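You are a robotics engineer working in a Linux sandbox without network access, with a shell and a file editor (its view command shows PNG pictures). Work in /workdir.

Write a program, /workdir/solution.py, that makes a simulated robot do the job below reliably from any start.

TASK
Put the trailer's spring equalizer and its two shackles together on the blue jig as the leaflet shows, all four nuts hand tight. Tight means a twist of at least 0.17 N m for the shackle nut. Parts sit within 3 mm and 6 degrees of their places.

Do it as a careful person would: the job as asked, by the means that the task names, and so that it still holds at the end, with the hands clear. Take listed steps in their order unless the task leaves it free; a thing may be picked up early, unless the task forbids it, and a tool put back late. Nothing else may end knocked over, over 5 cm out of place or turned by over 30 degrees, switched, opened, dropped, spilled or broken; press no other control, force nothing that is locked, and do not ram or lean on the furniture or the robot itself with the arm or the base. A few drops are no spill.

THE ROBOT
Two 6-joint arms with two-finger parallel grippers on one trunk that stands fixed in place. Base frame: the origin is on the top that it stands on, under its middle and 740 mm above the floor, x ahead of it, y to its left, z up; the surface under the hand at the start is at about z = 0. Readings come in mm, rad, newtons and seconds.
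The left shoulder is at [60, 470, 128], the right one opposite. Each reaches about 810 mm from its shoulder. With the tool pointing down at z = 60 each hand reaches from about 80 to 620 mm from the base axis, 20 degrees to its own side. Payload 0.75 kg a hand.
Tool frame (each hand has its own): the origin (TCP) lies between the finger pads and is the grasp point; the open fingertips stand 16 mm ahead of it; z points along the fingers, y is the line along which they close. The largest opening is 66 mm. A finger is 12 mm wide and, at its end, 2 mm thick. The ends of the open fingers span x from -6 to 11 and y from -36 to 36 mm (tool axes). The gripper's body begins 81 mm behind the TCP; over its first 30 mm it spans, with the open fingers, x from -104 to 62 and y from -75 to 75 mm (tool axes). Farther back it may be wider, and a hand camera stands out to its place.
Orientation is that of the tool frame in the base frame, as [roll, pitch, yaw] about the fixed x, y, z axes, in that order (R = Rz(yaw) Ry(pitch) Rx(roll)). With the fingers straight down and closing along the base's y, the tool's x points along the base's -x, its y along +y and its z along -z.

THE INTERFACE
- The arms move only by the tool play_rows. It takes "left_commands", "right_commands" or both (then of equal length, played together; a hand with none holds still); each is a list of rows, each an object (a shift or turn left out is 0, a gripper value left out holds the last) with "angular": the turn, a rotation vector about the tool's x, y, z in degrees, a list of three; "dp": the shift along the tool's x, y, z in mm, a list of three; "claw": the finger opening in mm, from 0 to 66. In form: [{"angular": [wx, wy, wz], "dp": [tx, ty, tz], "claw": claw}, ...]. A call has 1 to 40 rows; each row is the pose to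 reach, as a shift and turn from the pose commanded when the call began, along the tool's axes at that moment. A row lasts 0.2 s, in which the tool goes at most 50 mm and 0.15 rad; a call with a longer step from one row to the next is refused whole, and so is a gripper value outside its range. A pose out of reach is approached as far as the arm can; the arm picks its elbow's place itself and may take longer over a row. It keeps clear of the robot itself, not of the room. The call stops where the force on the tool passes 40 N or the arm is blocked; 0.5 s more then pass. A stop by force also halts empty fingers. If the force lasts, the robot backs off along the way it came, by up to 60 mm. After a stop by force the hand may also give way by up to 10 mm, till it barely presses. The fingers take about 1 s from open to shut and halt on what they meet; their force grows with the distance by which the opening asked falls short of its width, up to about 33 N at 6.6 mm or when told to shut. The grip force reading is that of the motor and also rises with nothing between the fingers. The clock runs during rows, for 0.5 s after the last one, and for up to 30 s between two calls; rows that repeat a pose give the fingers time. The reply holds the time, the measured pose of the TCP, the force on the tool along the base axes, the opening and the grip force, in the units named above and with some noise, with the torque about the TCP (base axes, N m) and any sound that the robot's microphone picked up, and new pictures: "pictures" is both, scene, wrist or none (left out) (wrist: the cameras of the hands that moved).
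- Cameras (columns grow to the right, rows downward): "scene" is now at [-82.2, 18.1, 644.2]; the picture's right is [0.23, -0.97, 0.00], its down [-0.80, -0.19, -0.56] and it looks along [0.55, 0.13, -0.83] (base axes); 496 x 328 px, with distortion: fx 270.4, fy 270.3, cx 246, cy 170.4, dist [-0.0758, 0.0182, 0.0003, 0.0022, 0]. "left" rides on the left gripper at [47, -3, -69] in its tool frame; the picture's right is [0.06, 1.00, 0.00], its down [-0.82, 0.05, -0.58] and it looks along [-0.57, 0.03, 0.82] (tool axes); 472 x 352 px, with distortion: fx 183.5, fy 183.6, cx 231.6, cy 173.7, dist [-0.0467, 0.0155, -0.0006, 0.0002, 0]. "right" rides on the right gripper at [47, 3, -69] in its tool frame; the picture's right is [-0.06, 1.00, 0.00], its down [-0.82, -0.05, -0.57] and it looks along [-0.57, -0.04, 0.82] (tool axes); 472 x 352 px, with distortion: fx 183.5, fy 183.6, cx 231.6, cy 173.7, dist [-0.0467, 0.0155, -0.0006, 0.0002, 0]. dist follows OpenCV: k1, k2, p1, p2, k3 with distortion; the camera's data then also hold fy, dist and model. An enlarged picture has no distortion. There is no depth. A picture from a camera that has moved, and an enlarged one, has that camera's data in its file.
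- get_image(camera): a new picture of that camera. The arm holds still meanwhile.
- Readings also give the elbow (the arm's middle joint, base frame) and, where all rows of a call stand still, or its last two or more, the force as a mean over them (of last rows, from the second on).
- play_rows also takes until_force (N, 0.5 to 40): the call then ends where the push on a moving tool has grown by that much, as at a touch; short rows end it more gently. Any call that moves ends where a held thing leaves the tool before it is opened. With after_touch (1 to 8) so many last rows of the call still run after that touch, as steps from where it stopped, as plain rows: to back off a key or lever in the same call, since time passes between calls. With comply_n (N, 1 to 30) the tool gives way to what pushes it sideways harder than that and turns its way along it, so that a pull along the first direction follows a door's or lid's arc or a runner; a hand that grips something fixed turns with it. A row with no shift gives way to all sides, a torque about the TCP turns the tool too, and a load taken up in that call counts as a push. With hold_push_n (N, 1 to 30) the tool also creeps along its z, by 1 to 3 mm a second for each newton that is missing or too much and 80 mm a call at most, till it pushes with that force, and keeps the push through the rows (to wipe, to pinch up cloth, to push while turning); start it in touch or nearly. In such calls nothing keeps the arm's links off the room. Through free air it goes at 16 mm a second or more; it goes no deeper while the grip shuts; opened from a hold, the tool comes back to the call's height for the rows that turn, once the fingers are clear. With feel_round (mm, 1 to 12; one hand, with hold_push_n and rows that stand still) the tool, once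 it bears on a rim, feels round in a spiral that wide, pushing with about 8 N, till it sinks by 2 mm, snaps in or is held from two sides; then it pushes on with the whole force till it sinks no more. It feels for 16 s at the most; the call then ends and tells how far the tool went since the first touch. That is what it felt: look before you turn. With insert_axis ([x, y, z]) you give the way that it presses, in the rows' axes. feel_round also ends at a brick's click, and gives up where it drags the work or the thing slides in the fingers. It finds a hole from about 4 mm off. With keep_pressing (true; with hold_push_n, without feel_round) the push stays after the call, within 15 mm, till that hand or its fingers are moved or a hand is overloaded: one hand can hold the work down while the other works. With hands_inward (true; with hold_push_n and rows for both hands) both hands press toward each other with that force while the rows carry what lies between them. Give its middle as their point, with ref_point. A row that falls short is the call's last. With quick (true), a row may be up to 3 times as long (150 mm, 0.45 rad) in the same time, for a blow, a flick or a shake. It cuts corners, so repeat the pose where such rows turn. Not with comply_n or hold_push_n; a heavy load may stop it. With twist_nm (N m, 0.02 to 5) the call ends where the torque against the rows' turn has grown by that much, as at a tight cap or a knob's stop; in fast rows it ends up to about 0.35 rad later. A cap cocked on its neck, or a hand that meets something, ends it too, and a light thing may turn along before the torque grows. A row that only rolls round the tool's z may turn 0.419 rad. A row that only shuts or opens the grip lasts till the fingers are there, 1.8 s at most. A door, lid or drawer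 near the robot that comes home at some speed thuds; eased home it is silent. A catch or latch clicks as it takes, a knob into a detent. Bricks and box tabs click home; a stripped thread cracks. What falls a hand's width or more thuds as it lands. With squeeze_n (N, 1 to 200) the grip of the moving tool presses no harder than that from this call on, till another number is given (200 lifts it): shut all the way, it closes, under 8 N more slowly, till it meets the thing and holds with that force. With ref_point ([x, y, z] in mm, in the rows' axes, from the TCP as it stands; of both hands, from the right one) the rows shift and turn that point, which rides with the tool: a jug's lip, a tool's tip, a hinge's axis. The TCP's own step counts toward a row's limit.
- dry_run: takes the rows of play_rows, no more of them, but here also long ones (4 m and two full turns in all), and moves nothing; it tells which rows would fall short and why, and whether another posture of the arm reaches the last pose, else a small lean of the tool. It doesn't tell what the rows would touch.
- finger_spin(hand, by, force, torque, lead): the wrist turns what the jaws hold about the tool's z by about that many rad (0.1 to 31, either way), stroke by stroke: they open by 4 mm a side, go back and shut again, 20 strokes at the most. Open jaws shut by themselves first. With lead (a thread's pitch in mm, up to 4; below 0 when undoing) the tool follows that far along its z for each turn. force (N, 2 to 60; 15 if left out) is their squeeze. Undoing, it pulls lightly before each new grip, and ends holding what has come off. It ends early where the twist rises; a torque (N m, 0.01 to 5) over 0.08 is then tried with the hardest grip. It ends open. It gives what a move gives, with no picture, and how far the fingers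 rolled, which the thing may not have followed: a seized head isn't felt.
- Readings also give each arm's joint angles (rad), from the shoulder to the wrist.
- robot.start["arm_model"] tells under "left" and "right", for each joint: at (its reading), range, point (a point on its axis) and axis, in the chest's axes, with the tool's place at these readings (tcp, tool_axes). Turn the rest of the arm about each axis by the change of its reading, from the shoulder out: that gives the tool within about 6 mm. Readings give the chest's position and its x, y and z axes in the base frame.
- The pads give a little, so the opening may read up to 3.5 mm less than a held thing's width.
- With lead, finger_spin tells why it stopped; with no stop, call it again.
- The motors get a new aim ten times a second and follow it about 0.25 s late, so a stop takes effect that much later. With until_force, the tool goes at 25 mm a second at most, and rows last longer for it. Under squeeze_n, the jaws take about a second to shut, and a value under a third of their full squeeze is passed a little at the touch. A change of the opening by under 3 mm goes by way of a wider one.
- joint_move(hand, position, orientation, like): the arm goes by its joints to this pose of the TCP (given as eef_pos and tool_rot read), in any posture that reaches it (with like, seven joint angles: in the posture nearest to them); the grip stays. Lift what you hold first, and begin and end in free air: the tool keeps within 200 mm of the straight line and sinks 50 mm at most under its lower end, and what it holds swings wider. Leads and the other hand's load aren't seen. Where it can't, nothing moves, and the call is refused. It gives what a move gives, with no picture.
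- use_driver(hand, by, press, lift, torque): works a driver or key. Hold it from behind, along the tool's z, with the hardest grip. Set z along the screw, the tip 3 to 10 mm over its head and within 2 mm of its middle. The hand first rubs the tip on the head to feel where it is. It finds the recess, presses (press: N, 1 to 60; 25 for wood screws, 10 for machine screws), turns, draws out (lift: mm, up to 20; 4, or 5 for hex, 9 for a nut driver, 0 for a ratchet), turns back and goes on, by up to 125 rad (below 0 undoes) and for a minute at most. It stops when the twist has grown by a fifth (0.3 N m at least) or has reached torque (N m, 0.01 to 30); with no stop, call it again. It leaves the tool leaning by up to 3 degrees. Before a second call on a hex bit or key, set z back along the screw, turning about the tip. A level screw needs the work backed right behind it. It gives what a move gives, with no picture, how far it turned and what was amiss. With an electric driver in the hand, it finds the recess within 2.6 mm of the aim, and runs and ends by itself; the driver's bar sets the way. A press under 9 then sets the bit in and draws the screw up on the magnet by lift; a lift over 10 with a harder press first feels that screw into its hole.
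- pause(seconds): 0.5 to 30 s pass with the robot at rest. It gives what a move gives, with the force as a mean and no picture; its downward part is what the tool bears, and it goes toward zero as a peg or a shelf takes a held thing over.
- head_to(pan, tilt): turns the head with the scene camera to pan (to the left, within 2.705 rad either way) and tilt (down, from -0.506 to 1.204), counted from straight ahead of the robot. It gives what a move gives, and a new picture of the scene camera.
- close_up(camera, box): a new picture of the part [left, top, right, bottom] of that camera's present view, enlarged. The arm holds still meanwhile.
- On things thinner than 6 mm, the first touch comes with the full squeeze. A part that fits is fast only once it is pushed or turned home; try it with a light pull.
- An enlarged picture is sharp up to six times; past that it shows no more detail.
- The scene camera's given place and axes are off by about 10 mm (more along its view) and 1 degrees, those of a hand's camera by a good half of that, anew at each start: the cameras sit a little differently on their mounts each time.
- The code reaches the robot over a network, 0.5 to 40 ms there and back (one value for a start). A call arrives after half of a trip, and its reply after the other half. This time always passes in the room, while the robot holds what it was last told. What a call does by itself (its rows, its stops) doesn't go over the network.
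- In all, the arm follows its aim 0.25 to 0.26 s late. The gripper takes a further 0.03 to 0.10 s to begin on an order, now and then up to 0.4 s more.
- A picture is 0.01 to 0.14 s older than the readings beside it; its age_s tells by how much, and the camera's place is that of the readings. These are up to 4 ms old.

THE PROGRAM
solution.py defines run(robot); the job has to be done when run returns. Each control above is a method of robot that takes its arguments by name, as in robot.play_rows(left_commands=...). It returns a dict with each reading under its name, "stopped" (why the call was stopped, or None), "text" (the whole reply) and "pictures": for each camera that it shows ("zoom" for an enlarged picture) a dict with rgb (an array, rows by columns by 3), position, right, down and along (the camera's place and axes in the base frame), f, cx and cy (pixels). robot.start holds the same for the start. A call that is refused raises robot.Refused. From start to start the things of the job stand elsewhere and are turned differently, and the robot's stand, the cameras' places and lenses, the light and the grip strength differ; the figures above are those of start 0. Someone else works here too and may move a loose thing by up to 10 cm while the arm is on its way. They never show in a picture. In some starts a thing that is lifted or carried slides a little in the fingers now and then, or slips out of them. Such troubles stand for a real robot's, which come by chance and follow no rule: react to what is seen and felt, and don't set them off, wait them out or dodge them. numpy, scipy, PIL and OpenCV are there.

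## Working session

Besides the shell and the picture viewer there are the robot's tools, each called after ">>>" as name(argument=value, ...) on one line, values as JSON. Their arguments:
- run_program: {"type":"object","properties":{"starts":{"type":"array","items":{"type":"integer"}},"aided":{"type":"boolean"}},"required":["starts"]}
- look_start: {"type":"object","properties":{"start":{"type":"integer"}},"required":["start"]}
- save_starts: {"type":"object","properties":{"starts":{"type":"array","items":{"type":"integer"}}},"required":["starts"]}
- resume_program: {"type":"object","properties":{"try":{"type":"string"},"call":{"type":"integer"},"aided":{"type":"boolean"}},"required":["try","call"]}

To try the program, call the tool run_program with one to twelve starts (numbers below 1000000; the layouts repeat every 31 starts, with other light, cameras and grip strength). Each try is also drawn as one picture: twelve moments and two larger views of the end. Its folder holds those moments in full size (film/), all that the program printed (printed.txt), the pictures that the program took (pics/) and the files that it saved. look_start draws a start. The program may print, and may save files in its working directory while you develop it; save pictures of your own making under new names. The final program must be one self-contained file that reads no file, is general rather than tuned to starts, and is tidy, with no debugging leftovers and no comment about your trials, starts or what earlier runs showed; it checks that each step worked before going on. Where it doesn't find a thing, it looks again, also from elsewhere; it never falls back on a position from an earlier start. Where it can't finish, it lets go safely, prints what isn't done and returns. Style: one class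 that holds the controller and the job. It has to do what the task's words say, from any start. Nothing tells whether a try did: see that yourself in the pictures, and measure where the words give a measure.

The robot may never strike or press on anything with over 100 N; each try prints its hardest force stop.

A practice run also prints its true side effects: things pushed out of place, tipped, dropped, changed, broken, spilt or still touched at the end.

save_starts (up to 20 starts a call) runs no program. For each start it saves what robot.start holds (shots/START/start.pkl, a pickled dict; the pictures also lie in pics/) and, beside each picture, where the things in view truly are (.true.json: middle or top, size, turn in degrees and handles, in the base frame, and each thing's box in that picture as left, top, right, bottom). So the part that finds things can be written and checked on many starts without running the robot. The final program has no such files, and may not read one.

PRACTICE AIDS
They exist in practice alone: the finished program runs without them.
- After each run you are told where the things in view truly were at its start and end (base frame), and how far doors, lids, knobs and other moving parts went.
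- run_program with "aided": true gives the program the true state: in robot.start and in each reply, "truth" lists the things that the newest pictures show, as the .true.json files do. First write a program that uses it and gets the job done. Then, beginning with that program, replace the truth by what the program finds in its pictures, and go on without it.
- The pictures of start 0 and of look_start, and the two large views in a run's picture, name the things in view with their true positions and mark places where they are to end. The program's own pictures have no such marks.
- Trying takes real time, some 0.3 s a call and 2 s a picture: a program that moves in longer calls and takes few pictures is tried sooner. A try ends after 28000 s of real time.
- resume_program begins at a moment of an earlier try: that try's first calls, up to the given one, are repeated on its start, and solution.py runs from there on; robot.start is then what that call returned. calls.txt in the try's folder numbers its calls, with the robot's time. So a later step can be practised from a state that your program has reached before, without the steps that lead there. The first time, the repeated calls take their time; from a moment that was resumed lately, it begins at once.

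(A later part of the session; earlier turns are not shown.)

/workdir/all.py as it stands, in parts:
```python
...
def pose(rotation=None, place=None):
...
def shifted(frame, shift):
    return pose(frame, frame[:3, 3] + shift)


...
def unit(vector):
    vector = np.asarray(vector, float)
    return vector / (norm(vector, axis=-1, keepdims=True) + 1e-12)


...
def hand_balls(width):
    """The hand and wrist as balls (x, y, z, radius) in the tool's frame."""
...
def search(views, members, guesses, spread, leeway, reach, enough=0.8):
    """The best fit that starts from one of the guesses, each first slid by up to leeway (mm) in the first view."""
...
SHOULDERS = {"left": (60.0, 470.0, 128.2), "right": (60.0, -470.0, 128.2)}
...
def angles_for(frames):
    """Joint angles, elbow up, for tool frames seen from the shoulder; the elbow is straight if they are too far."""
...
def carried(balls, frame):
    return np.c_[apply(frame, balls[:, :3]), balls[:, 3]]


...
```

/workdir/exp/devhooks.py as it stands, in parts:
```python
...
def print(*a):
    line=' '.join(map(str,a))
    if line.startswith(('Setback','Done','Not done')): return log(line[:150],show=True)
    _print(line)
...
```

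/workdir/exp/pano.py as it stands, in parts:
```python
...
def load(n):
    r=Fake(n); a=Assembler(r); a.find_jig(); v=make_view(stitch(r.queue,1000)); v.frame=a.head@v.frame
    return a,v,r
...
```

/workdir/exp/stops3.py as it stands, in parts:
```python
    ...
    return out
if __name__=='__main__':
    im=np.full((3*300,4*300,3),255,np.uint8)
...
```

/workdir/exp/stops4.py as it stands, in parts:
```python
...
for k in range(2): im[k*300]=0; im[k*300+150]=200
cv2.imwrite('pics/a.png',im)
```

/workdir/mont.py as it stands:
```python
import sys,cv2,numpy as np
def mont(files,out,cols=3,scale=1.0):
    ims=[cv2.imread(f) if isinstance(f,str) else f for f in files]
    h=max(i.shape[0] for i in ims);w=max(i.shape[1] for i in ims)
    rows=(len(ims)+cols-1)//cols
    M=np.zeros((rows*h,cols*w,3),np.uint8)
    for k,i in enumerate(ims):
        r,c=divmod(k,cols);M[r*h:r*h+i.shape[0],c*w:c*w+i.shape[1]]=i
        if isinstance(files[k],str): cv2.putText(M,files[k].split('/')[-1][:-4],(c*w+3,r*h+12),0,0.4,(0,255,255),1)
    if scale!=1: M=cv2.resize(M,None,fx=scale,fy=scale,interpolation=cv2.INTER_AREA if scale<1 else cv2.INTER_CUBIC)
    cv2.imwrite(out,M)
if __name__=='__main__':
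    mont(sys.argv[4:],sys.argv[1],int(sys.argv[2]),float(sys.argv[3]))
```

```bash
cd /workdir; cat > exp/dry3.py <<'E'
from dev import *
import re
from collections import Counter
D=[]; C=Counter()
for f in glob.glob('runs/032_*/dry.pkl'):
    for name,mast,claw,width,F,t in pickle.load(open(f,'rb')):
        m=re.search(r"\(row (\d+): ([^;]*); short by ([\d.]+)",t); C[(mast,m.group(2) if m else t[:20])]+=1
        if m and 'body' in m.group(2) and int(m.group(1))>3:
            k=int(m.group(1))-3; fr=shifted(F[k],unit(F[0][:3,3]-F[1][:3,3])*min(15,float(m.group(3))))
            if name=='left': M=np.diag([1,-1,1,1.]); fr=M@fr@M
            D.append(Record(mast=mast,claw=claw,width=round(width),f=fr,short=float(m.group(3)),name=name,q=angles_for(inv(pose(None,SHOULDERS['right']))@fr)))
if __name__=='__main__':
    print(C); print(np.percentile([d.short for d in D],[0,5,25,50,75,95,100]))
    im=np.full((700,1500,3),255,np.uint8)
    for k,w in enumerate(('claw','width',None)):
        for d in D:
            if d.mast: continue
            B=carried(hand_balls(getattr(d,w) if w else 66),d.f)[:120]; r=norm(B[:,:2]-[60,-470],axis=1)
            for rr,z in zip(r,B[:,2]):
                if rr<166 and z<220: im[int(680-z*3)%700,int(k*500+rr*3)]=0
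        for r in range(0,166,20): cv2.putText(im,str(r),(k*500+r*3,698),0,.35,(0,0,255))
        for z in range(0,220,20): cv2.putText(im,str(z),(k*500,680-z*3),0,.35,(0,0,255))
    cv2.imwrite('pics/a.png',im)
E
./py exp/dry3.py
```

```text
Counter({(False, "the arm would meet the robot's body"): 1987, (True, "the arm would meet the robot's body"): 270, (False, 'joint 6 at its end (1 is at the shoulder)'): 73, (True, 'joint 6 at its end (1 is at the shoulder)'): 70, (True, 'every row is in reac'): 19})
[ 3.  4.  7. 11. 15. 18. 19.]
```

View /workdir/pics/a.png

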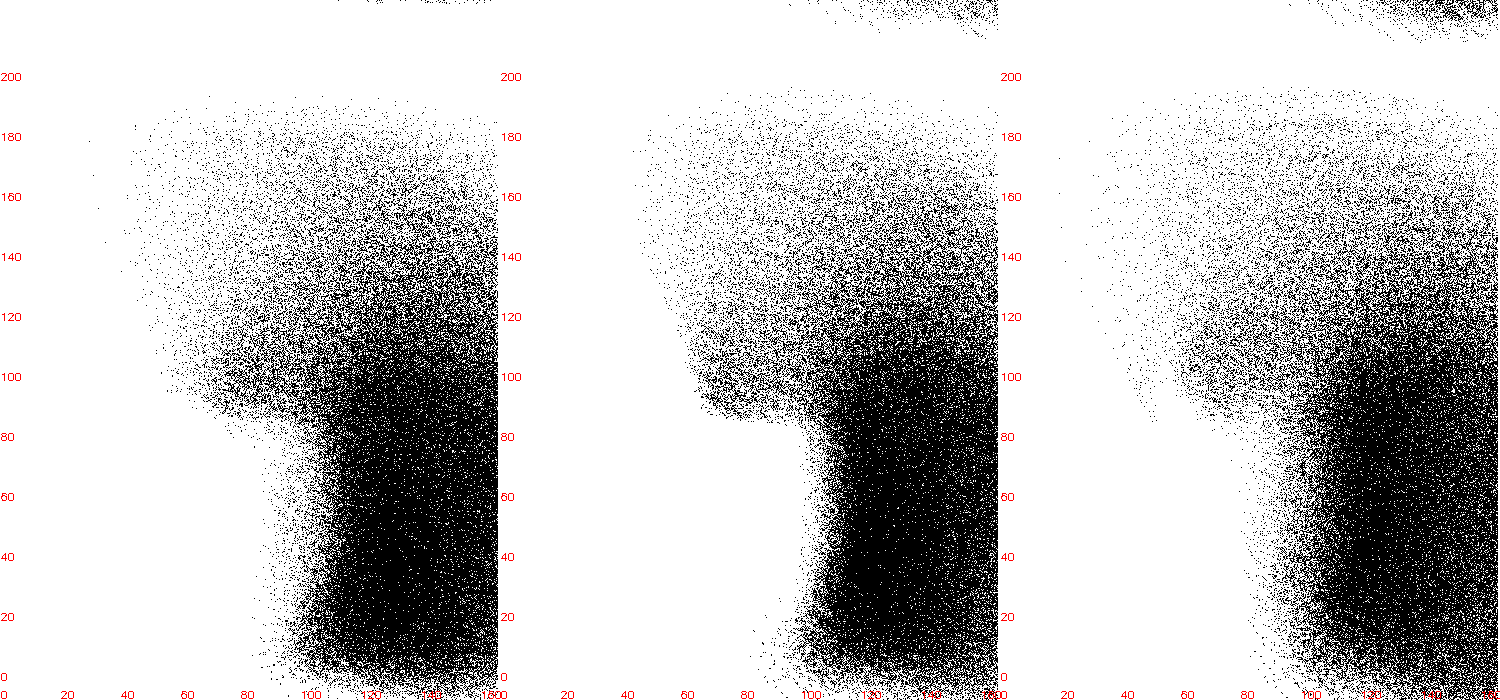

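```bash
cd /workdir && ls && wc -l src/* && ls runs | tail -20 && ls exp
```

```text
all.py
both
build.py
dev.py
edit.py
exp
lg
mont.py
pics
py
runs
shots
solution.py
src
src_v1
start0
   80 src/a_math.py
  122 src/b_shapes.py
  203 src/c_parts.py
  206 src/d_vision.py
  140 src/d_wsurvey.py
   97 src/e_arm.py
   70 src/f_plan.py
  173 src/g_control.py
  121 src/h_see.py
  385 src/i_handle.py
   68 src/j_nuts.py
  150 src/k_job.py
    4 src/z_run.py
 1819 total
024_start36
024_start46
024_start8
025_start34
025_start36
025_start39
025_start45
026_start36
027_start45
028_start45
029_start45
030_start45
031_start65
031_start66
031_start67
031_start77
032_start65
032_start66
032_start67
032_start77
aims.py
base.py
calls.py
collect.py
ctl.py
ctl2.py
ctl3.py
devhooks.py
dry.py
dry2.py
dry3.py
fake.py
fing.py
fing2.py
fingers.pkl
fric.py
full.py
hooktest.py
jig1.py
jig2.py
jigobs.pkl
kin1.py
lag.py
leaf.py
masks.py
pano.py
parts.py
parts2.py
plans.py
play.py
r15.py
rand.py
stops.py
stops2.py
stops3.py
stops4.py
surv.py
surv2.py
t1.py
t2.py
t3.py
t4.py
t5.py
t6.py
t7.py
t8.py
t9.py
v1.py
v2.py
```

```bash
cd /workdir && cat src/a_math.py src/b_shapes.py src/c_parts.py
```

```text
from functools import lru_cache
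from itertools import product
from types import SimpleNamespace as Record

import cv2
import numpy as np
from numpy.linalg import inv, norm
from scipy.optimize import least_squares
from scipy.spatial import ConvexHull
from scipy.spatial.transform import Rotation

cv2.setNumThreads(1)
X, Y, Z = np.eye(3)
DEG = np.pi / 180


# ---------------------------------------------------------------- rigid motions

def turn(vector):
    """Rotation matrix of a rotation vector."""
    return cv2.Rodrigues(np.asarray(vector, float))[0]


def turn_vector(rotation):
    return Rotation.from_matrix(rotation[:3, :3]).as_rotvec()


def pose(rotation=None, place=None):
    result = np.eye(4)
    if rotation is not None:
        result[:3, :3] = rotation[:3, :3]
    if place is not None:
        result[:3, 3] = place
    return result


def apply(frame, points):
    return np.asarray(points, float) @ frame[:3, :3].T + frame[:3, 3]


def shifted(frame, shift):
    return pose(frame, frame[:3, 3] + shift)


def nudged(frame, step):
    """The frame shifted by step[:3] and turned about its own origin by step[3:] (outer axes)."""
    return pose(turn(step[3:]) @ frame[:3, :3], frame[:3, 3] + step[:3])


def gap(frame, goal):
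    """The step that nudges frame to goal."""
    return np.r_[goal[:3, 3] - frame[:3, 3], turn_vector(goal[:3, :3] @ frame[:3, :3].T)]


def unit(vector):
    vector = np.asarray(vector, float)
    return vector / (norm(vector, axis=-1, keepdims=True) + 1e-12)


def angle_between(a, b):
    return np.arctan2(norm(np.cross(a, b)), np.dot(a, b))


def align(a, b):
    """The least rotation that takes direction a to direction b."""
    return turn(unit(np.cross(a, b)) * angle_between(a, b))


def wrap(angle, period=2 * np.pi):
    return (angle + period / 2) % period - period / 2


def heading(vector):
    return np.arctan2(vector[1], vector[0])


def circle(count, start=0.0):
    angles = start + np.arange(count) * 2 * np.pi / count
    return np.c_[np.cos(angles), np.sin(angles)]


# ---------------------------------------------------------------- shapes

def edge_samples(start, end, normal_a, normal_b, spacing=1.5):
    """Points along straight edges, as rows of: place, direction, the normals of both faces."""
    start, end, normal_a, normal_b = (np.reshape(a, (-1, 3)) for a in (start, end, normal_a, normal_b))
    counts = np.maximum(1, np.round(norm(end - start, axis=1) / spacing)).astype(int)
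    edge = np.repeat(np.arange(len(start)), counts)
    share = (np.arange(len(edge)) - (np.cumsum(counts) - counts)[edge] + 0.5) / counts[edge]
    along = (end - start)[edge]
    return np.c_[start[edge] + along * share[:, None], unit(along), normal_a[edge], normal_b[edge]]


def wall_edges(core, profile, rounded, facing, spacing):
    """Edges of a wall that keeps the distances of profile [(distance, z), ...] from a convex polygon."""
    if len(core) == 1:
        offsets = circle(48)
        anchors = np.repeat(core, 48, axis=0)
    else:
        sides = unit(np.roll(core, -1, axis=0) - core) @ [[0, -1], [1, 0]]
        anchors, offsets = [], []
        for corner, before, after in zip(core, np.roll(sides, 1, axis=0), sides):
            sweep = (heading(after) - heading(before)) % (2 * np.pi)
            angles = heading(before) + np.linspace(0, sweep, 2 + int(sweep / 0.14))
            fan = np.c_[np.cos(angles), np.sin(angles)] if rounded else [(before + after) / (1 + before @ after)]
            offsets.extend(fan)
            anchors.extend([corner] * len(fan))
        anchors, offsets = np.array(anchors), np.array(offsets)
    grid = np.array([np.c_[anchors + r * offsets, np.full(len(anchors), z)] for r, z in profile])
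    beside = np.roll(grid, -1, axis=1)
    faces = facing * unit(np.cross(beside[:-1] - grid[:-1], grid[1:] - grid[:-1]))
    cap = np.broadcast_to(Z, grid[:1].shape)
    capped = np.concatenate([-cap, faces, cap])
    return np.r_[edge_samples(grid, beside, capped[:-1], capped[1:], spacing),
                 edge_samples(grid[:-1], grid[1:], np.roll(faces, 1, axis=1), faces, spacing)]


def solid(core, profile, holes=(), rounded=True, spacing=1.5):
    """A convex polygon (or a line or a point), widened by a profile along z, with round holes (x, y, r)."""
    core, profile = np.array(core, float), np.array(profile, float)
    low, high = profile[0, 1], profile[-1, 1]
    edges = [wall_edges(core, profile, rounded, 1, spacing)]
    edges += [wall_edges(np.array([[x, y]]), [(r, low), (r, high)], True, -1, spacing) for x, y, r in holes]
    reach = profile[:, 0].max()
    return Record(core=core, profile=profile, holes=holes, edges=np.concatenate(edges), planes=None,
                  low=np.r_[core.min(0) - reach, low], high=np.r_[core.max(0) + reach, high])


def rod(x, y, radius, low, high, bore=None):
    return solid([(x, y)], [(radius, low), (radius, high)], [(x, y, bore)] if bore else ())


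def block(x0, x1, y0, y1, low, high, spacing=1.5):
    return solid([(x0, y0), (x1, y0), (x1, y1), (x0, y1)], [(0, low), (0, high)], rounded=False, spacing=spacing)


def hull(corners, spacing=1.0):
    """The convex solid around some corners."""
    corners = np.array(corners, float)
    mesh = ConvexHull(corners)
    normals = mesh.equations[:, :3]
    creases = [(*corners[np.delete(triangle, k)], normals[face], normals[other])
               for face, triangle in enumerate(mesh.simplices) for k, other in enumerate(mesh.neighbors[face])
               if other > face and normals[face] @ normals[other] < 0.98]
    return Record(planes=np.unique(mesh.equations.round(6), axis=0), low=corners.min(0), high=corners.max(0),
                  edges=edge_samples(*np.swapaxes(creases, 0, 1), spacing))


def shape(*solids):
    edges = np.concatenate([s.edges for s in solids])
    low, high = np.min([s.low for s in solids], 0), np.max([s.high for s in solids], 0)
    return Record(solids=solids, edges=edges, creased=np.sum(edges[:, 6:9] * edges[:, 9:], 1) < 0.8,
                  low=low, high=high, middle=(low + high) / 2, radius=norm(high - low) / 2)


def box_corners(form):
    return np.array(list(product(*zip(form.low, form.high))))


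def solid_distance(body, points):
    """About the distance of points from a solid; below zero inside it."""
    if body.planes is not None:
        return (points @ body.planes[:, :3].T + body.planes[:, 3]).max(-1)
    x, y, z = np.moveaxis(points, -1, 0)
    flat, inside = np.inf, len(body.core) > 2
    for (ax, ay), (dx, dy) in zip(body.core, np.roll(body.core, -1, axis=0) - body.core):
        share = np.clip(((x - ax) * dx + (y - ay) * dy) / (dx * dx + dy * dy + 1e-9), 0, 1)
        flat = np.minimum(flat, np.hypot(x - ax - share * dx, y - ay - share * dy))
        inside = inside & ((x - ax) * dy < (y - ay) * dx)
    flat = np.where(inside, -flat, flat) - np.interp(z, body.profile[:, 1], body.profile[:, 0])
    for hx, hy, radius in body.holes:
        flat = np.maximum(flat, radius - np.hypot(x - hx, y - hy))
    return np.maximum(flat, np.maximum(body.low[2] - z, z - body.high[2]))


def shape_distance(form, points):
    return np.min([solid_distance(s, points) for s in form.solids], axis=0)


def hidden(form, eye, points, margin):
    """Which points the shape, grown by margin, hides from the eye (all in the shape's frame)."""
    result = np.zeros(len(points), bool)
    rays = eye - points + 1e-9
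    near = np.flatnonzero(norm(np.cross(form.middle - points, unit(rays)), axis=1) < form.radius + margin)
    for body in form.solids if len(near) else ():
        a, b = ((bound - points[near]) / rays[near] for bound in (body.low - margin, body.high + margin))
        enter, leave = np.maximum(np.minimum(a, b).max(1), 0), np.minimum(np.maximum(a, b).min(1), 1)
        crossing = enter < leave
        if not crossing.any():
            continue
        index, enter, leave = near[crossing], enter[crossing], leave[crossing]
        if body.planes is not None:
            rate = rays[index] @ body.planes[:, :3].T + 1e-12
            cut = (margin - body.planes[:, 3] - points[index] @ body.planes[:, :3].T) / rate
            result[index] |= (np.where(rate < 0, cut, enter[:, None]).max(1).clip(0)
                              < np.where(rate > 0, cut, leave[:, None]).min(1).clip(max=1))
        else:
            shares = enter[:, None] + (leave - enter)[:, None] * np.linspace(0.002, 0.998, 10)
            probes = points[index, None] + rays[index, None] * shares[..., None]
            result[index] |= solid_distance(body, probes).min(1) < margin
    return result



# ---------------------------------------------------------------- the hand, the jig and the parts
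# Lengths are in mm. The jig's frame has its origin on the table under the middle of the blue plate,
# x towards the leaflet and z up.

PINCH = np.array([3.5, 0, 12])
NUT_IN_HAND = np.array([0.7, 0, 14.5])
WIDE_OPEN = 66.0
TIGHT_TWIST = 0.3  # N m
BOARD_TOP, PLATE_TOP = 9.0, 19.0
BOLT_X, BOLT_Y, PIN_X = (10.0, -56.0), (73.0, -73.0), 50.0
LINK_PLATE, LINK_HEIGHT, HALF_SPAN = 15.0, 83.0, 33.0


def finger_section(z, side, width):
    """The four corners of a finger's cross section, in the tool's frame."""
    left, right, inner, outer = (np.interp(z, [-81, -34, 16], ends) for ends in
                                 ([-19, -18.3, -1.55], [19, 18.6, 8.55], [5, 4.5, -0.07], [25, 24.5, 1.5]))
    return np.array([(x, side * (y + width / 2), z) for x in (left, right) for y in (inner, outer)])


@lru_cache(maxsize=16)
def fingers(width):
    solids = [hull(np.concatenate([finger_section(z, side, width) for z in (16, -34, -60)]), 0.5) for side in (-1, 1)]
    form = shape(*solids)
    tips = form.edges[:, 2] > -14
    form.edges, form.creased = form.edges[tips], form.creased[tips]
    return form


@lru_cache(maxsize=16)
def hand_balls(width):
    """The hand and wrist as balls (x, y, z, radius) in the tool's frame."""
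    balls = []
    for side in (-1, 1):
        for z in (16, 10, 3, -5, -14, -24, -34, -46, -58, -70):
            corners = finger_section(z, side, width)
            balls += [(*p, 0) for p in np.r_[corners, (corners[:2] + corners[2:]) / 2]]
    balls += [(x, y, -96, 19) for x in (-18, 18) for y in (-62, -37, -12, 12, 37, 62)]
    balls += [(52, 0, -72, 15), (-50, 0, -125, 22), (-82, -11, -118, 27), (-82, 11, -118, 27)]
    return np.array(balls + [(0, 0, z, 42) for z in (-135, -170, -205)])


def ball_grid(xs, ys, zs, radius):
    return np.array([(x, y, z, radius) for x in xs for y in ys for z in zs], float)


def pin(x, low, high, radius=7.0, chamfer=1.4):
    return solid([(x, 0)], [(radius, low), (radius, high - chamfer), (radius - chamfer, high)], spacing=1.0)


def link_shape():
    ends = (-HALF_SPAN, HALF_SPAN)
    return shape(solid([(x, 0) for x in ends], [(16, 9), (16, LINK_PLATE)]),
                 *[rod(x, 0, 11.5, 0, 9) for x in ends], *[pin(x, LINK_PLATE, LINK_HEIGHT) for x in ends])


def equalizer_shape():
    """Three tubes between two thin plates, without the edges along which they merge."""
    centres = np.array([(0, BOLT_Y[0]), (0, BOLT_Y[1]), (PIN_X - BOLT_X[0], 0)])
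    out = 16.1 * unit([centres[0, 1], centres[2, 0]])
    left = np.array([centres[2] + out, centres[0] + out, centres[0] - [11.35, 0]])
    core, holes = np.r_[left, left[::-1] * [1, -1]], [(x, y, 11.55) for x, y in centres]
    plates = [solid(core, [(0, z), (0, z + 3)], holes, rounded=False) for z in (-22, 19)]
    tubes = [rod(x, y, 16.1, -22, 22, bore) for x, y, bore in holes]
    filled = solid(core, [(0, -30), (0, 30)], rounded=False)
    for body in plates + tubes:
        from_centre = norm(body.edges[:, None, :2] - centres, axis=2).min(1)
        merged = (solid_distance(filled, body.edges[:, :3]) < -0.1) & (abs(body.edges[:, 2]) > 21.9)
        body.edges = body.edges[from_centre > 16 if len(body.core) > 1 else (from_centre < 14) | ~merged]
    return shape(*plates, *tubes)


def nut_shape(chamfer=1.0):
    """A hexagon whose corners are turned off towards its round faces."""
    prism = solid(12.7 * circle(6), [(0, -6), (0, 6)], [(0, 0, 7.4)], rounded=False, spacing=1.0)
    core = rod(0, 0, 10.9, -6, 6)
    core.edges = core.edges[abs(core.edges[:, 2]) > 5.99]
    beyond = np.maximum(0, norm(prism.edges[:, :2], axis=1) - 11)
    prism.edges[:, 2] *= 1 - chamfer * beyond / 6
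    return shape(prism, core)


def grips(point, width, headings, tilts=(0, 15, 30, 38, 45, 53), cost=0.0, spare=22, final=True, lying=0):
    """Ways to pinch a point of an upright or lying part from above: turned to headings, then tilted about the closing line.

    A grip that isn't final only serves to stand the part somewhere else.
    """
    rotations = [(turn(-X * lying * DEG) @ turn(Z * a * DEG) @ turn(Y * (np.pi + tilt * DEG)), tilt)
                 for a in headings for tilt in sorted({*tilts, *np.negative(tilts)})]
    return [Record(frame=pose(rotation, point) @ pose(None, -PINCH), width=width, opening=width + spare,
                   cost=cost + (tilt / 30) ** 2, final=final) for rotation, tilt in rotations]


def kind(name, colour, form, balls, holes, turns, two_sided, ways, towing=(), lying=None, drop=0.0, speed=300.0, droop=0.0):
    """A kind of part. It looks the same after each of so many turns about z and, if two sided, upside down.

    It rests upright or tipped about x by the angle lying. It is carried at speed, makes the shoulder droop (rad)
    and is let go at the height drop over its seat. The towing grips serve where there is no room for the others.
    """
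    symmetries = [pose(turn(Z * 2 * np.pi * k / turns) @ turn(X * np.pi * flip))
                  for flip in range(1 + two_sided) for k in range(turns)]
    rests = [turn(Z * yaw * DEG) for yaw in range(0, 360 // turns, 15)]
    if lying:
        rests += [turn(Z * yaw * DEG) @ turn(X * lying * DEG) for yaw in range(0, 180 if two_sided else 360, 15)]
    return Record(name=name, colour=colour, shape=form, balls=balls, symmetries=np.array(symmetries), rests=rests,
                  grips=ways, towing=towing, drop=drop, speed=speed, droop=droop,
                  feet=np.array([(x, y, form.low[2]) for x, y in holes]))


ENDS = [(-HALF_SPAN, 0), (HALF_SPAN, 0)]
LINK = kind("link", "grey", link_shape(),
            np.r_[ball_grid((-33, 0, 33), [0], [14], 16), ball_grid((-33, 33), [0], (36, 50, 63, 76), 8)],
            ENDS, 2, False, grips((HALF_SPAN, 0, 62), 14, (90, 270)), grips((0, 6, 12), 6, (0, 180), (0, 15, 30), lying=90),
            lying=98, speed=240, droop=0.004)
BUSHING = kind("bushing", "yellow", shape(rod(0, 0, 11, -22, 22, 7.5)), ball_grid([0], [0], (-12, 0, 12), 12),
               [(0, 0)], 24, True, grips((0, 0, 8), 22, [0]), grips((0, 0, 0), 22, [90], (0, 15), lying=90), lying=90)
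EQUALIZER = kind("equalizer", "grey", equalizer_shape(),
                 np.r_[ball_grid([0], np.linspace(-73, 73, 7), (-8, 8), 17), ball_grid([20], (-36, 36), (-8, 8), 17),
                       ball_grid([40], [0], (-8, 8), 17)],
                 [(0, BOLT_Y[0]), (0, BOLT_Y[1]), (PIN_X - BOLT_X[0], 0)], 1, True,
                 grips((10, 0, 15), 43, (90, 270), (0, 8, 15), spare=9),
                 [way for y in BOLT_Y for way in grips((0, y, 14), 32, np.sign(y) * 14 + np.r_[90, 270], (0, 15, 30, 45))],
                 drop=25, speed=190, droop=0.016)
STRAP = kind("strap", "grey", shape(solid(ENDS, [(16, -3), (16, 3)], [(x, y, 7.6) for x, y in ENDS])),
             ball_grid((-42, -21, 0, 21, 42), (-10, 10), [0], 5), ENDS, 2, True,
             grips((0, 0, 0), 32, [0], (0, 15, 30)) + grips((0, 0, 2), 32, [0], (0, 15), cost=3), drop=2)
WASHER = kind("washer", "yellow", shape(rod(0, 0, 14.5, -1.5, 1.5, 8.0)), ball_grid((-8, 8), (-8, 8), [0], 4),
              [(0, 0)], 24, True,
              grips((0, 0, 0.5), 29, [0], (0, 8, 15, 30)) + grips((0, 0, 2.5), 29, [0], (0, 8), cost=3), drop=4)
NUT = kind("nut", "yellow", nut_shape(), ball_grid((-5, 5), (-5, 5), [0], 7), [(0, 0)], 6, True,
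           grips((NUT_IN_HAND[0] - PINCH[0], 0, 1), 22, [0], [0]) + grips((0, 0, 1), 22, [0], final=False)
           + [way for x in (-4, 4) for way in grips((x, 0, 3), 22, [0], (0, 30), cost=4, final=False)]
           + grips((0, 0, 1), 25, [90], (38, 45, 53), cost=2, final=False),
           grips((0, 5, 0), 12, [0], (0, 15, 30), lying=90), lying=90)
KINDS = [LINK, BUSHING, EQUALIZER, STRAP, WASHER, NUT]

JIG = shape(block(-79.6, 79.6, -104.5, 104.5, PLATE_TOP - 9, PLATE_TOP),
            block(-72.96, -48.67, -37.19, 37.19, PLATE_TOP, PLATE_TOP + 0.05),
            *[rod(x, y, 17.17, PLATE_TOP, PLATE_TOP + 6.1, 13.85) for x in BOLT_X for y in BOLT_Y],
            rod(PIN_X, 0, 15.1, PLATE_TOP, PLATE_TOP + 15.1), pin(PIN_X, PLATE_TOP + 15.1, PLATE_TOP + 67.2, 6.95, 1))
JIG_TOP = shape(JIG.solids[1], *JIG.solids[-2:])  # its label and its pin
BOARD = shape(block(-195, 135, -400, 400, BOARD_TOP - 0.5, BOARD_TOP, spacing=3))
PEGS = shape(*[rod(x, y, 5.25, BOARD_TOP, BOARD_TOP + 14) for x, y in
               ((-15, 320), (-75, 320), (-135, 320), (-155, 260), (-155, 195), (-155, 130))])
RESTS = shape(*[block(-76, -34, y - 6, y + 6, 0, 17) for y in (-165, -220, -275, -330)],
              *[block(30, 80, y - 12, y + 12, 0, 19) for y in (-175, -240)])
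LEAFLET = shape(hull([(x, y, z) for x, z in ((155, 0), (300, 0), (207, 330), (300, 330)) for y in (-221, 221)], 50))
GROUND = shape(block(-195, 135, -400, 400, -20, BOARD_TOP - 3, 500), block(-900, 900, -900, 900, -200, -3, 500))
TABLE = shape(block(-80, 720, -620, 620, -1, 0, 100))
ROBOT = shape(rod(0, 0, 55, 0, 15), hull([(x - z / 4, y, z) for x, y in 30 * circle(8) for z in (0, 480)], 20),
              *[rod(60, y, radius, 0, top) for y in (-470, 470) for radius, top in ((102, 12), (68, 150))])
ROBOT_MARGIN = shape(rod(0, 0, 75, 35, 55),  # the arms may refuse to enter this
                     *[rod(60, y, radius, 35, top) for y in (-470, 470) for radius, top in ((135, 55), (95, 185))])


def level(places):
    """The height of what lies under places: a rest, the jig's plate, the board or the table."""
    flat = np.asarray(places)[..., :2]
    blocks = [*RESTS.solids, JIG.solids[0], BOARD]
    return np.select([((b.low[:2] < flat) & (flat < b.high[:2])).all(-1) for b in blocks], [b.high[2] for b in blocks], 0.0)


def sunk(form, frame):
    """The point of a shape that is deepest in the ground, and how deep; below zero if it is in the air."""
    rim = apply(frame, form.edges[:, :3])
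    depths = level(rim) - rim[:, 2]
    return rim[depths.argmax()], depths.max()


def seats():
    """The places of the parts in the leaflet's order, each with the height over it at which the part goes on."""
    shoulder, tips = PLATE_TOP + LINK_PLATE, PLATE_TOP + LINK_HEIGHT
    bolts, pairs = [(x, y) for x in BOLT_X for y in BOLT_Y], [(np.mean(BOLT_X), y) for y in BOLT_Y]
    steps = [(LINK, pairs, PLATE_TOP, PLATE_TOP + 6), (BUSHING, [(PIN_X, 0)], shoulder, JIG.high[2]),
             (BUSHING, bolts, shoulder, tips), (EQUALIZER, [(BOLT_X[0], 0)], shoulder, tips),
             (STRAP, pairs, shoulder + 44, tips), (WASHER, bolts, shoulder + 50, tips), (NUT, bolts, shoulder + 53, tips)]
    frames = [(sort, pose(None, (x, y, foot - sort.shape.low[2])), top - foot)
              for sort, places, foot, top in steps for x, y in places]
    return [Record(kind=sort, frame=frame, seen=frame, entry=entry, final=True) for sort, frame, entry in frames]


def top_of(part):
    return apply(part.frame, part.kind.shape.edges[:, :3])[:, 2].max()


def coincide(part, other):
    """Whether a part takes up much of the same room as another."""
    rim = apply(inv(other.frame) @ part.frame, part.kind.shape.edges[::3, :3])
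    return np.mean(shape_distance(other.kind.shape, rim) < 2.5) > 0.3


def behind_jig(part):
    """Whether a part lies where the leaflet and the growing assembly will shut it in."""
    return part.frame[0, 3] > JIG.high[0] - 15 and abs(part.frame[1, 3]) < JIG.high[1]


def misfit(part, frame):
    """How far a part is from a frame: to the side, upwards, and by which angle."""
    relative = inv(frame) @ part.frame
    cosines = abs(np.diag(relative)[[0, 2] if len(part.kind.feet) > 1 else [2]])
    return norm(relative[:2, 3]), relative[2, 3], np.arccos(min(*cosines, 1))
```

```bash
cd /workdir && cat src/e_arm.py src/f_plan.py src/g_control.py
```

```text
# ---------------------------------------------------------------- the arms

SHOULDERS = {"left": (60.0, 470.0, 128.2), "right": (60.0, -470.0, 128.2)}
JOINTS = [(2, (0, 0, 0)), (1, (0, 0, 0)), (1, (59.55, 0, 300)), (2, (0, 0, 300)), (1, (0, 0, 0)), (2, (0, 0, 199.8))]
LOWEST = np.array([-2.9, -1.6, 0.45, -2.0, 0.22, -2.95])
HIGHEST = np.array([2.9, 1.17, 2.85, 2.0, 2.1, 2.95])
RESERVE = np.array([0.04, 0.04, 0.17, 0.04, 0.04, 0.1])  # what the joints can do beyond the range that plans use
PARKED = np.array([0, -0.28, 1.7, 0, 1.72, 0])
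ROW_TIME, ROW_TURN = 0.2, 0.4
SHOULDER_STIFFNESS = 265e3  # N mm per rad
PLAY = np.array([3, 20, 8, 3, 3, 3]) / 1000  # how far friction lets each joint trail its aim
USUAL_SAG = (0, 0.022, 0.007, 0, 0, 0)
LEARNING = np.array([0.3, 0.7, 0.2, 0.45, 0.3, 0.45])
HEAD_POSES = [(0, 1.1), (0.6, 1.0), (-0.6, 1.0)]
CALIBRATION_LOOKS = [(0, 15, 0, 230), (60, 30, 25, 230), (120, 15, -10, 260), (20, 40, -30, 210), (-60, 25, -25, 290),
                     (-120, 25, 10, 220), (-30, 35, 30, 230), (0, 20, 0, 300), (90, 25, 0, 220), (-90, 25, 0, 250)]
MODEL_SPREAD = np.r_[0.02, 0.02, 0.02, 0.05, 0.05, 0.05, 20, 20, 1, 6, 6, 6, 0.015, 0.015, 0.015]


def tool_at(angles):
    """Tool frames, seen from the shoulder, for any array of joint angles."""
    frame = np.eye(4)
    for angle, (axis, offset) in zip(np.moveaxis(np.asarray(angles, float), -1, 0), JOINTS):
        a, b = (axis + 1) % 3, (axis + 2) % 3
        link = np.tile(pose(None, offset), angle.shape + (1, 1))
        link[..., a, a] = link[..., b, b] = np.cos(angle)
        link[..., b, a], link[..., a, b] = np.sin(angle), -np.sin(angle)
        frame = frame @ link
    return frame


def angles_for(frames):
    """Joint angles, elbow up, for tool frames seen from the shoulder; the elbow is straight if they are too far."""
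    upper, lower, hand = (norm(JOINTS[k][1]) for k in (2, 3, 5))
    crook = angle_between(JOINTS[2][1], Z)
    x, y, z = np.moveaxis(frames[..., :3, 3] - hand * frames[..., :3, 2], -1, 0)
    span = np.sqrt(x * x + y * y + z * z)
    lift = np.arccos(np.clip((upper ** 2 + span ** 2 - lower ** 2) / (2 * upper * span), -1, 1))
    bend = np.arccos(np.clip((span ** 2 - upper ** 2 - lower ** 2) / (2 * upper * lower), -1, 1))
    angles = np.zeros(span.shape + (6,))
    angles[..., :3] = np.stack([np.arctan2(y, x), np.arctan2(np.hypot(x, y), z) - lift - crook, bend + crook], -1)
    rest = np.swapaxes(tool_at(angles)[..., :3, :3], -1, -2) @ frames[..., :3, :3]
    angles[..., 3] = np.arctan2(rest[..., 1, 2], rest[..., 0, 2])
    angles[..., 4] = np.arccos(np.clip(rest[..., 2, 2], -1, 1))
    angles[..., 5] = np.arctan2(rest[..., 2, 1], -rest[..., 2, 0])
    return angles


def within_limits(angles, reserve=0.0):
    return ((angles > LOWEST - reserve) & (angles < HIGHEST + reserve)).all(-1)


def play_of(arm):
    """How far each joint trails its aim; friction grows with the load."""
    return PLAY + (arm.held.kind.droop if arm.held else 0) * np.array([0, 0.45, 0.15, 0, 0, 0])


def easy_bend(part):
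    """With an elbow straighter than this, holding this part or none, mere friction may read as a collision."""
    return 0.7 + (20 * part.kind.droop if part else 0)


def set_model(arm, model):
    """Take over an arm's joint offsets, the shift of its shoulder and that of its camera."""
    arm.model, arm.offsets = model, model[:6]
    arm.base, arm.mount = shifted(arm.given_base, model[6:9]), nudged(arm.given_mount, model[9:])


def tool_of(arm, angles=None):
    """Where the tool truly is, in the jig's frame, at these motor angles."""
    return arm.base @ tool_at((arm.angles if angles is None else angles) + arm.offsets)


def motors_for(arm, frames):
    return angles_for(inv(arm.base) @ frames) - arm.offsets


def point_rates(arm, angles, points):
    """How points of the tool move with each joint: an array of points by axes by joints, in mm/rad."""
    moved = [apply(frame, points) for frame in tool_of(arm, angles + 1e-4 * np.r_[np.zeros((1, 6)), np.eye(6)])]
    return np.moveaxis(np.array(moved[1:]) - moved[0], 0, -1) / 1e-4


def add_sighting(arm, view, found, angles):
    """Improve an arm's model by a sight of the jig or, with no angles, of its own fingers."""
    doubt = inv(found.information + np.diag([1e-4] * 3 + [1.0] * 3)) + np.diag([0.3 ** 2] * 3 + [0.003 ** 2] * 3)
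    arm.sightings.append((angles, inv(view.frame) @ found.frame, np.linalg.cholesky(inv(doubt)).T))

    def misses(model):
        set_model(arm, model)
        return np.concatenate([model / MODEL_SPREAD] + [
            weight @ gap(np.eye(4), (np.eye(4) if motors is None else tool_of(arm, motors)) @ arm.mount @ seen)
            for motors, seen, weight in arm.sightings])

    set_model(arm, least_squares(misses, arm.model, x_scale=MODEL_SPREAD, loss="soft_l1", f_scale=2, max_nfev=8).x)


# ---------------------------------------------------------------- room to move

def clearance(obstacles, frames, balls):
    """For each frame, the room (up to 30 mm) between the obstacles and the balls that ride on it."""
    points = np.einsum("...ij,kj->...ki", frames[..., :3, :3], balls[:, :3]) + frames[..., None, :3, 3]
    radii = np.broadcast_to(balls[:, 3], points.shape[:-1])
    room = np.full(radii.shape, 30.0)
    for form, frame in obstacles:
        local = apply(inv(frame), points)
        near = np.nonzero(np.maximum(form.low - local, local - form.high).max(-1) - radii < room)
        if len(near[0]):
            room[near] = np.minimum(room[near], shape_distance(form, local[near]) - radii[near])
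    return room.min(-1)


def carried(balls, frame):
    return np.c_[apply(frame, balls[:, :3]), balls[:, 3]]


def between(start, end, step=12.0):
    """Joint angles on the way from start to end, about step (mm) apart at the hand."""
    count = int(norm((end - start) * [550, 550, 400, 220, 220, 110]) / step) + 1
    return np.linspace(start, end, count + 1)[1:]


def raised(arm, tool, height, radius=None, bend=0.0):
    """The posture for a tool frame at no less than a height, drawn in as far as reach, radius or the elbow's bend ask."""
    frame = inv(arm.base) @ tool
    frame[2, 3] = max(frame[2, 3], height - arm.base[2, 3])
    outward = frame[:3, 3] * [1, 1, 0]
    pulls = np.arange(0, 200, 15) + (norm(outward) - radius if radius else 0)
    options = angles_for(np.array([shifted(frame, -pull * unit(outward)) for pull in pulls])) - arm.offsets
    return options[np.argmax(within_limits(options) & (options[:, 2] > bend))]


def leaning(arm, frame, degrees):
    """The frame tipped about its origin, with its top towards an arm's shoulder."""
    across = np.cross(unit((frame[:3, 3] - arm.base[:3, 3]) * [1, 1, 0]), Z)
    return nudged(frame, np.r_[0, 0, 0, across * degrees * DEG])


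def vantage(arm, point, height, twist=0, lean=0, aside=0):
    """The tool frame from which the hand's camera sees a point from a height over it (angles in degrees)."""
    facing = heading(point - arm.base[:3, 3]) + aside * DEG
    rotation = turn(Z * facing) @ turn(-Y * lean * DEG) @ turn(Z * twist * DEG) @ turn(Y * np.pi)
    along = rotation @ unit([-0.15, 0, 1])
    return pose(rotation, point + along * height / along[2] - rotation @ arm.mount[:3, 3])


def route(arm, start, end, balls, obstacles):
    """Corners of a short way between two postures that keeps clear of the obstacles, and its least room."""
    ends = tool_of(arm, np.array([start, end]))
    at_ends = clearance(obstacles, ends, balls)
    bends = np.minimum([start[2], end[2]], easy_bend(arm.held) + 0.1) - 0.01
    best = None
    for height, radius in [(0, None)] + [(h, r) for h in (90, 130, 170, 210, 260, 320) for r in (None, 400, 300)]:
        corners = [start, *[raised(arm, tool, height, bend=bend) for tool, bend in zip(ends, bends)], end]
        if radius:
            corners.insert(2, raised(arm, tool_of(arm, (corners[1] + corners[2]) / 2), height, radius))
        frames = tool_of(arm, np.concatenate([between(a, b) for a, b in zip(corners, corners[1:])]))
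        from_ends = norm(frames[:, None, :2, 3] - ends[:, :2, 3], axis=2)
        needed = np.minimum((at_ends - 3 + 0.25 * from_ends).min(1), 24)
        spare = (clearance(obstacles, frames, balls) - needed).min()
        if best is None or spare > best[1]:
            best = corners[1:], spare
        if spare >= 0:
            break
    return best


# ---------------------------------------------------------------- the controller and the job

class Assembler:
    def __init__(self, robot):
        self.robot = robot
        self.base = self.head = self.leaflet = np.eye(4)
        self.seats, self.parts, self.empty_places = seats(), [], []
        self.jig_found = self.surveyed = self.upset = False
        self.lenses = dict(robot.start["pictures"])
        self.arms = [Record(name=name, shoulder=pose(None, place), sag=np.array(USUAL_SAG), held=None, sightings=[],
                            sought=np.eye(4), letdowns=[], mishaps=0,
                            calibrated=False, in_step=False, parked=False, shut=False)
                     for name, place in SHOULDERS.items()]
        self.take_readings(robot.start)
        for arm in self.arms:
            arm.aim, arm.given_base = arm.angles.copy(), arm.shoulder
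            arm.given_mount = inv(arm.shoulder @ tool_at(arm.angles)) @ camera_frame(self.lenses[arm.name])
            set_model(arm, np.zeros(15))

    # ------------------------------------------------------------ moving

    def take_readings(self, reply):
        for arm in self.arms:
            rotation = Rotation.from_euler("xyz", reply[arm.name + "_tool_rot"]).as_matrix()
            arm.angles = angles_for(inv(arm.shoulder) @ pose(rotation, reply[arm.name + "_eef_pos"]))
            arm.width = reply[arm.name + "_width"]
            arm.torque = -rotation[:, 2] @ reply[arm.name + "_ft_torque"]
        return reply

    def play(self, arm, aims, claw=None, **options):
        """Send the motors through these aims, one a row. True if a twist that was asked for ended it."""
        aims, false_alarms = np.array(aims), 0
        while len(aims):
            steps = inv(tool_at(arm.aim)) @ tool_at(aims[:40])
            rows = [{"dp": step[:3, 3].tolist(), "angular": (turn_vector(step) / DEG).tolist()} for step in steps]
            if claw is not None:
                rows[0]["claw"], arm.shut = float(min(claw, WIDE_OPEN)), claw == 0
            reply = self.take_readings(self.robot.play_rows(**{arm.name + "_commands": rows}, **options))
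            stopped = reply["stopped"] or ("out of reach" if "out of reach" in reply["text"] else None)
            if not stopped:
                arm.aim, aims = aims[:40][-1], aims[40:]
                continue
            arm.aim, arm.in_step = arm.angles.copy(), False
            if "torque grew" in stopped:
                return True
            false_alarms += 1
            if "force on the tool" not in stopped or false_alarms > 3 or not self.outstretched_in_the_air(arm):
                raise RuntimeError(f"the {arm.name} arm did not get there ({stopped})")
            self.get_in_step(arm)
            aims = aims[norm(aims[:40] - arm.aim, axis=1).argmin():]
        return False

    def outstretched_in_the_air(self, arm):
        room = clearance(self.obstacles(arm.held), tool_of(arm), self.moving_balls(arm, arm.width))
        return arm.angles[2] < easy_bend(arm.held) + 0.1 and room > -2

    def get_in_step(self, arm):
        """Rows count from the last command, which is unknown at first and after a stop: set it anew."""
        if not arm.in_step:
            aim = arm.angles - arm.sag
            frame = arm.shoulder @ tool_at(aim)
            self.take_readings(self.robot.joint_move(
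                hand=arm.name, position=frame[:3, 3].tolist(),
                orientation=Rotation.from_matrix(frame[:3, :3]).as_euler("xyz").tolist()))
            arm.aim, arm.in_step = aim, True

    def glide(self, arm, corners, speed=100.0, claw=None, free=True):
        """Move through postures at about speed (mm/s), each motor leading by its play. Free moves teach the sag."""
        aims, here, ways = [], arm.angles, np.zeros(6)
        for corner in corners:
            waist, shoulder, elbow, forearm, wrist, roll = corner - here
            swing = np.hypot(abs(waist) + abs(forearm) + abs(roll), abs(shoulder + elbow) + abs(wrist))
            count = max(len(between(here, corner, speed * ROW_TIME / 1.4)), int(1.4 * swing / ROW_TURN) + 1)
            ways = np.where(abs(corner - here) > 0.0015, np.sign(corner - here), ways)
            shares = np.arange(1, count + 1) / count
            shares -= 0.4 * np.sin(2 * np.pi * shares) / (2 * np.pi)
            aims += list(here + np.outer(shares, corner - here) - arm.sag + ways * play_of(arm))
            here = corner
        self.play(arm, aims + [aims[-1], here - arm.sag], claw, quick=True)
        moved = abs(np.r_[ways[0], max(ways[1], -0.4), ways[2:]])
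        arm.sag = np.clip(arm.sag + free * LEARNING * moved * (arm.angles - here), -0.06, 0.08)

    def settle(self, arm, goal, points, hover, tolerance=0.8, tries=5):
        """Work the joints through their friction till points of the tool hover over their places in the goal frame.

        They hover so that lowering the shoulder, which disturbs no other joint, brings them home.
        Returns the sideways miss that is left.
        """
        target = motors_for(arm, goal)
        rates = point_rates(arm, target, points)
        rise = rates[:, 2].mean(0)
        sideways = (rates[:, :2] - rates[:, :2, 1:2] * rise / rise[1]).reshape(-1, 6)
        wrist = np.r_[sideways[:, 3:], 12 * np.eye(3)]
        for attempt in range(tries + 1):
            off = arm.angles - target
            miss = norm((sideways @ off).reshape(-1, 2), axis=1).max()
            if attempt == tries or (miss < tolerance and rise @ off > 0 and abs(np.delete(off, 1)).max() < 0.02):
                return miss
            wanted = np.where(abs(off) > [0.003, np.inf, 0.008, 0, 0, 0], 0, off)
            wanted[3:] = np.linalg.lstsq(wrist, np.r_[-sideways[:, :3] @ wanted[:3], 0, 0, 0], rcond=None)[0]
            if rise @ wanted < hover / 2:
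                wanted[1] += (hover + 3 - rise @ wanted) / rise[1]
            self.glide(arm, [target + wanted], 40)

    def lower(self, arm, depth, push=5.0, enough=0.8):
        """Lower the tool by the shoulder alone till it is nearly that much deeper or presses with about push (N)."""
        floor = tool_of(arm)[2, 3] - depth
        lever = -point_rates(arm, arm.angles, [PINCH])[0, 2, 1]
        strain = push * lever / SHOULDER_STIFFNESS
        for extra in (0, 0.4, 1.0):
            left = (tool_of(arm)[2, 3] - floor) / lever
            if left * lever < enough:
                break
            end = arm.aim.copy()
            lead = play_of(arm)[1] + min(left + extra * strain, max(left, strain))
            end[1] = max(end[1], arm.angles[1] - arm.sag[1] + lead)
            self.play(arm, np.linspace(arm.aim, end, 2 + int((end - arm.aim)[1] * lever / 5))[1:])

    def jiggle(self, arm):
        """Shake the fingertips by a few mm to all sides with the wrist, while the shoulder keeps pressing."""
        hand, legs = pose(None, JOINTS[5][1]), np.arange(12)
        sizes = 0.011 + arm.held.kind.droop + legs / 1500
        tips = np.c_[np.cos(3.8 * legs), np.sin(3.8 * legs), np.sin(1.1 * legs)] * sizes[:, None]
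        frames = tool_at(arm.aim) @ inv(hand) @ [pose(turn(tip)) for tip in [*tips, 0 * Z]] @ hand
        self.play(arm, np.repeat(angles_for(frames), 2, axis=0))

    def straight(self, arm, goal, speed=60.0, claw=None, free=True):
        """Move the tool to a frame along a straight line."""
        start = tool_of(arm)
        step = gap(start, goal)
        count = int(norm(step[:3]) / (speed * ROW_TIME)) + 1
        frames = np.array([nudged(start, step * share) for share in np.arange(1, count + 1) / count])
        self.glide(arm, np.clip(motors_for(arm, frames), LOWEST - RESERVE, HIGHEST + RESERVE), 400, claw, free)

    def grip(self, arm, claw, **options):
        """Open or shut the fingers while the arm relaxes where it is."""
        self.play(arm, [arm.angles - arm.sag], claw, **options)
        if claw == 0 or abs(arm.width - claw) > 2:
            self.play(arm, [arm.aim], claw)

    def obstacles(self, without=None):
        fixed = [(form, np.eye(4)) for form in (GROUND, JIG, PEGS, RESTS)] + [(LEAFLET, self.leaflet), (ROBOT, self.base)]
        return fixed + [(part.kind.shape, part.frame) for part in self.parts if part is not without]

    @staticmethod
    def moving_balls(arm, width):
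        balls = hand_balls(round(width))
        return np.r_[balls, carried(arm.held.kind.balls, arm.in_hand)] if arm.held else balls

    def travel(self, arm, end, claw=None):
        """Go to a posture round whatever stands in the way, with the other arm parked."""
        for other in self.arms:
            if other is not arm:
                self.park(other)
        corners, _ = route(arm, arm.angles, end, self.moving_balls(arm, max(arm.width, claw or 0)),
                           self.obstacles(arm.held))
        arm.parked = False
        self.glide(arm, corners, arm.held.kind.speed if arm.held else 340, claw)
        self.get_in_step(arm)

    def park(self, arm):
        if not arm.parked:
            self.travel(arm, PARKED)
            arm.parked = True

    def withdraw(self):
        """Swing the arms, which start above the work, out of the head camera's sight."""
        for arm in self.arms:
            self.glide(arm, [np.r_[arm.angles[0], PARKED[1:5], arm.angles[5]], PARKED], 260, WIDE_OPEN, free=False)
            self.get_in_step(arm)
            arm.parked = True
```

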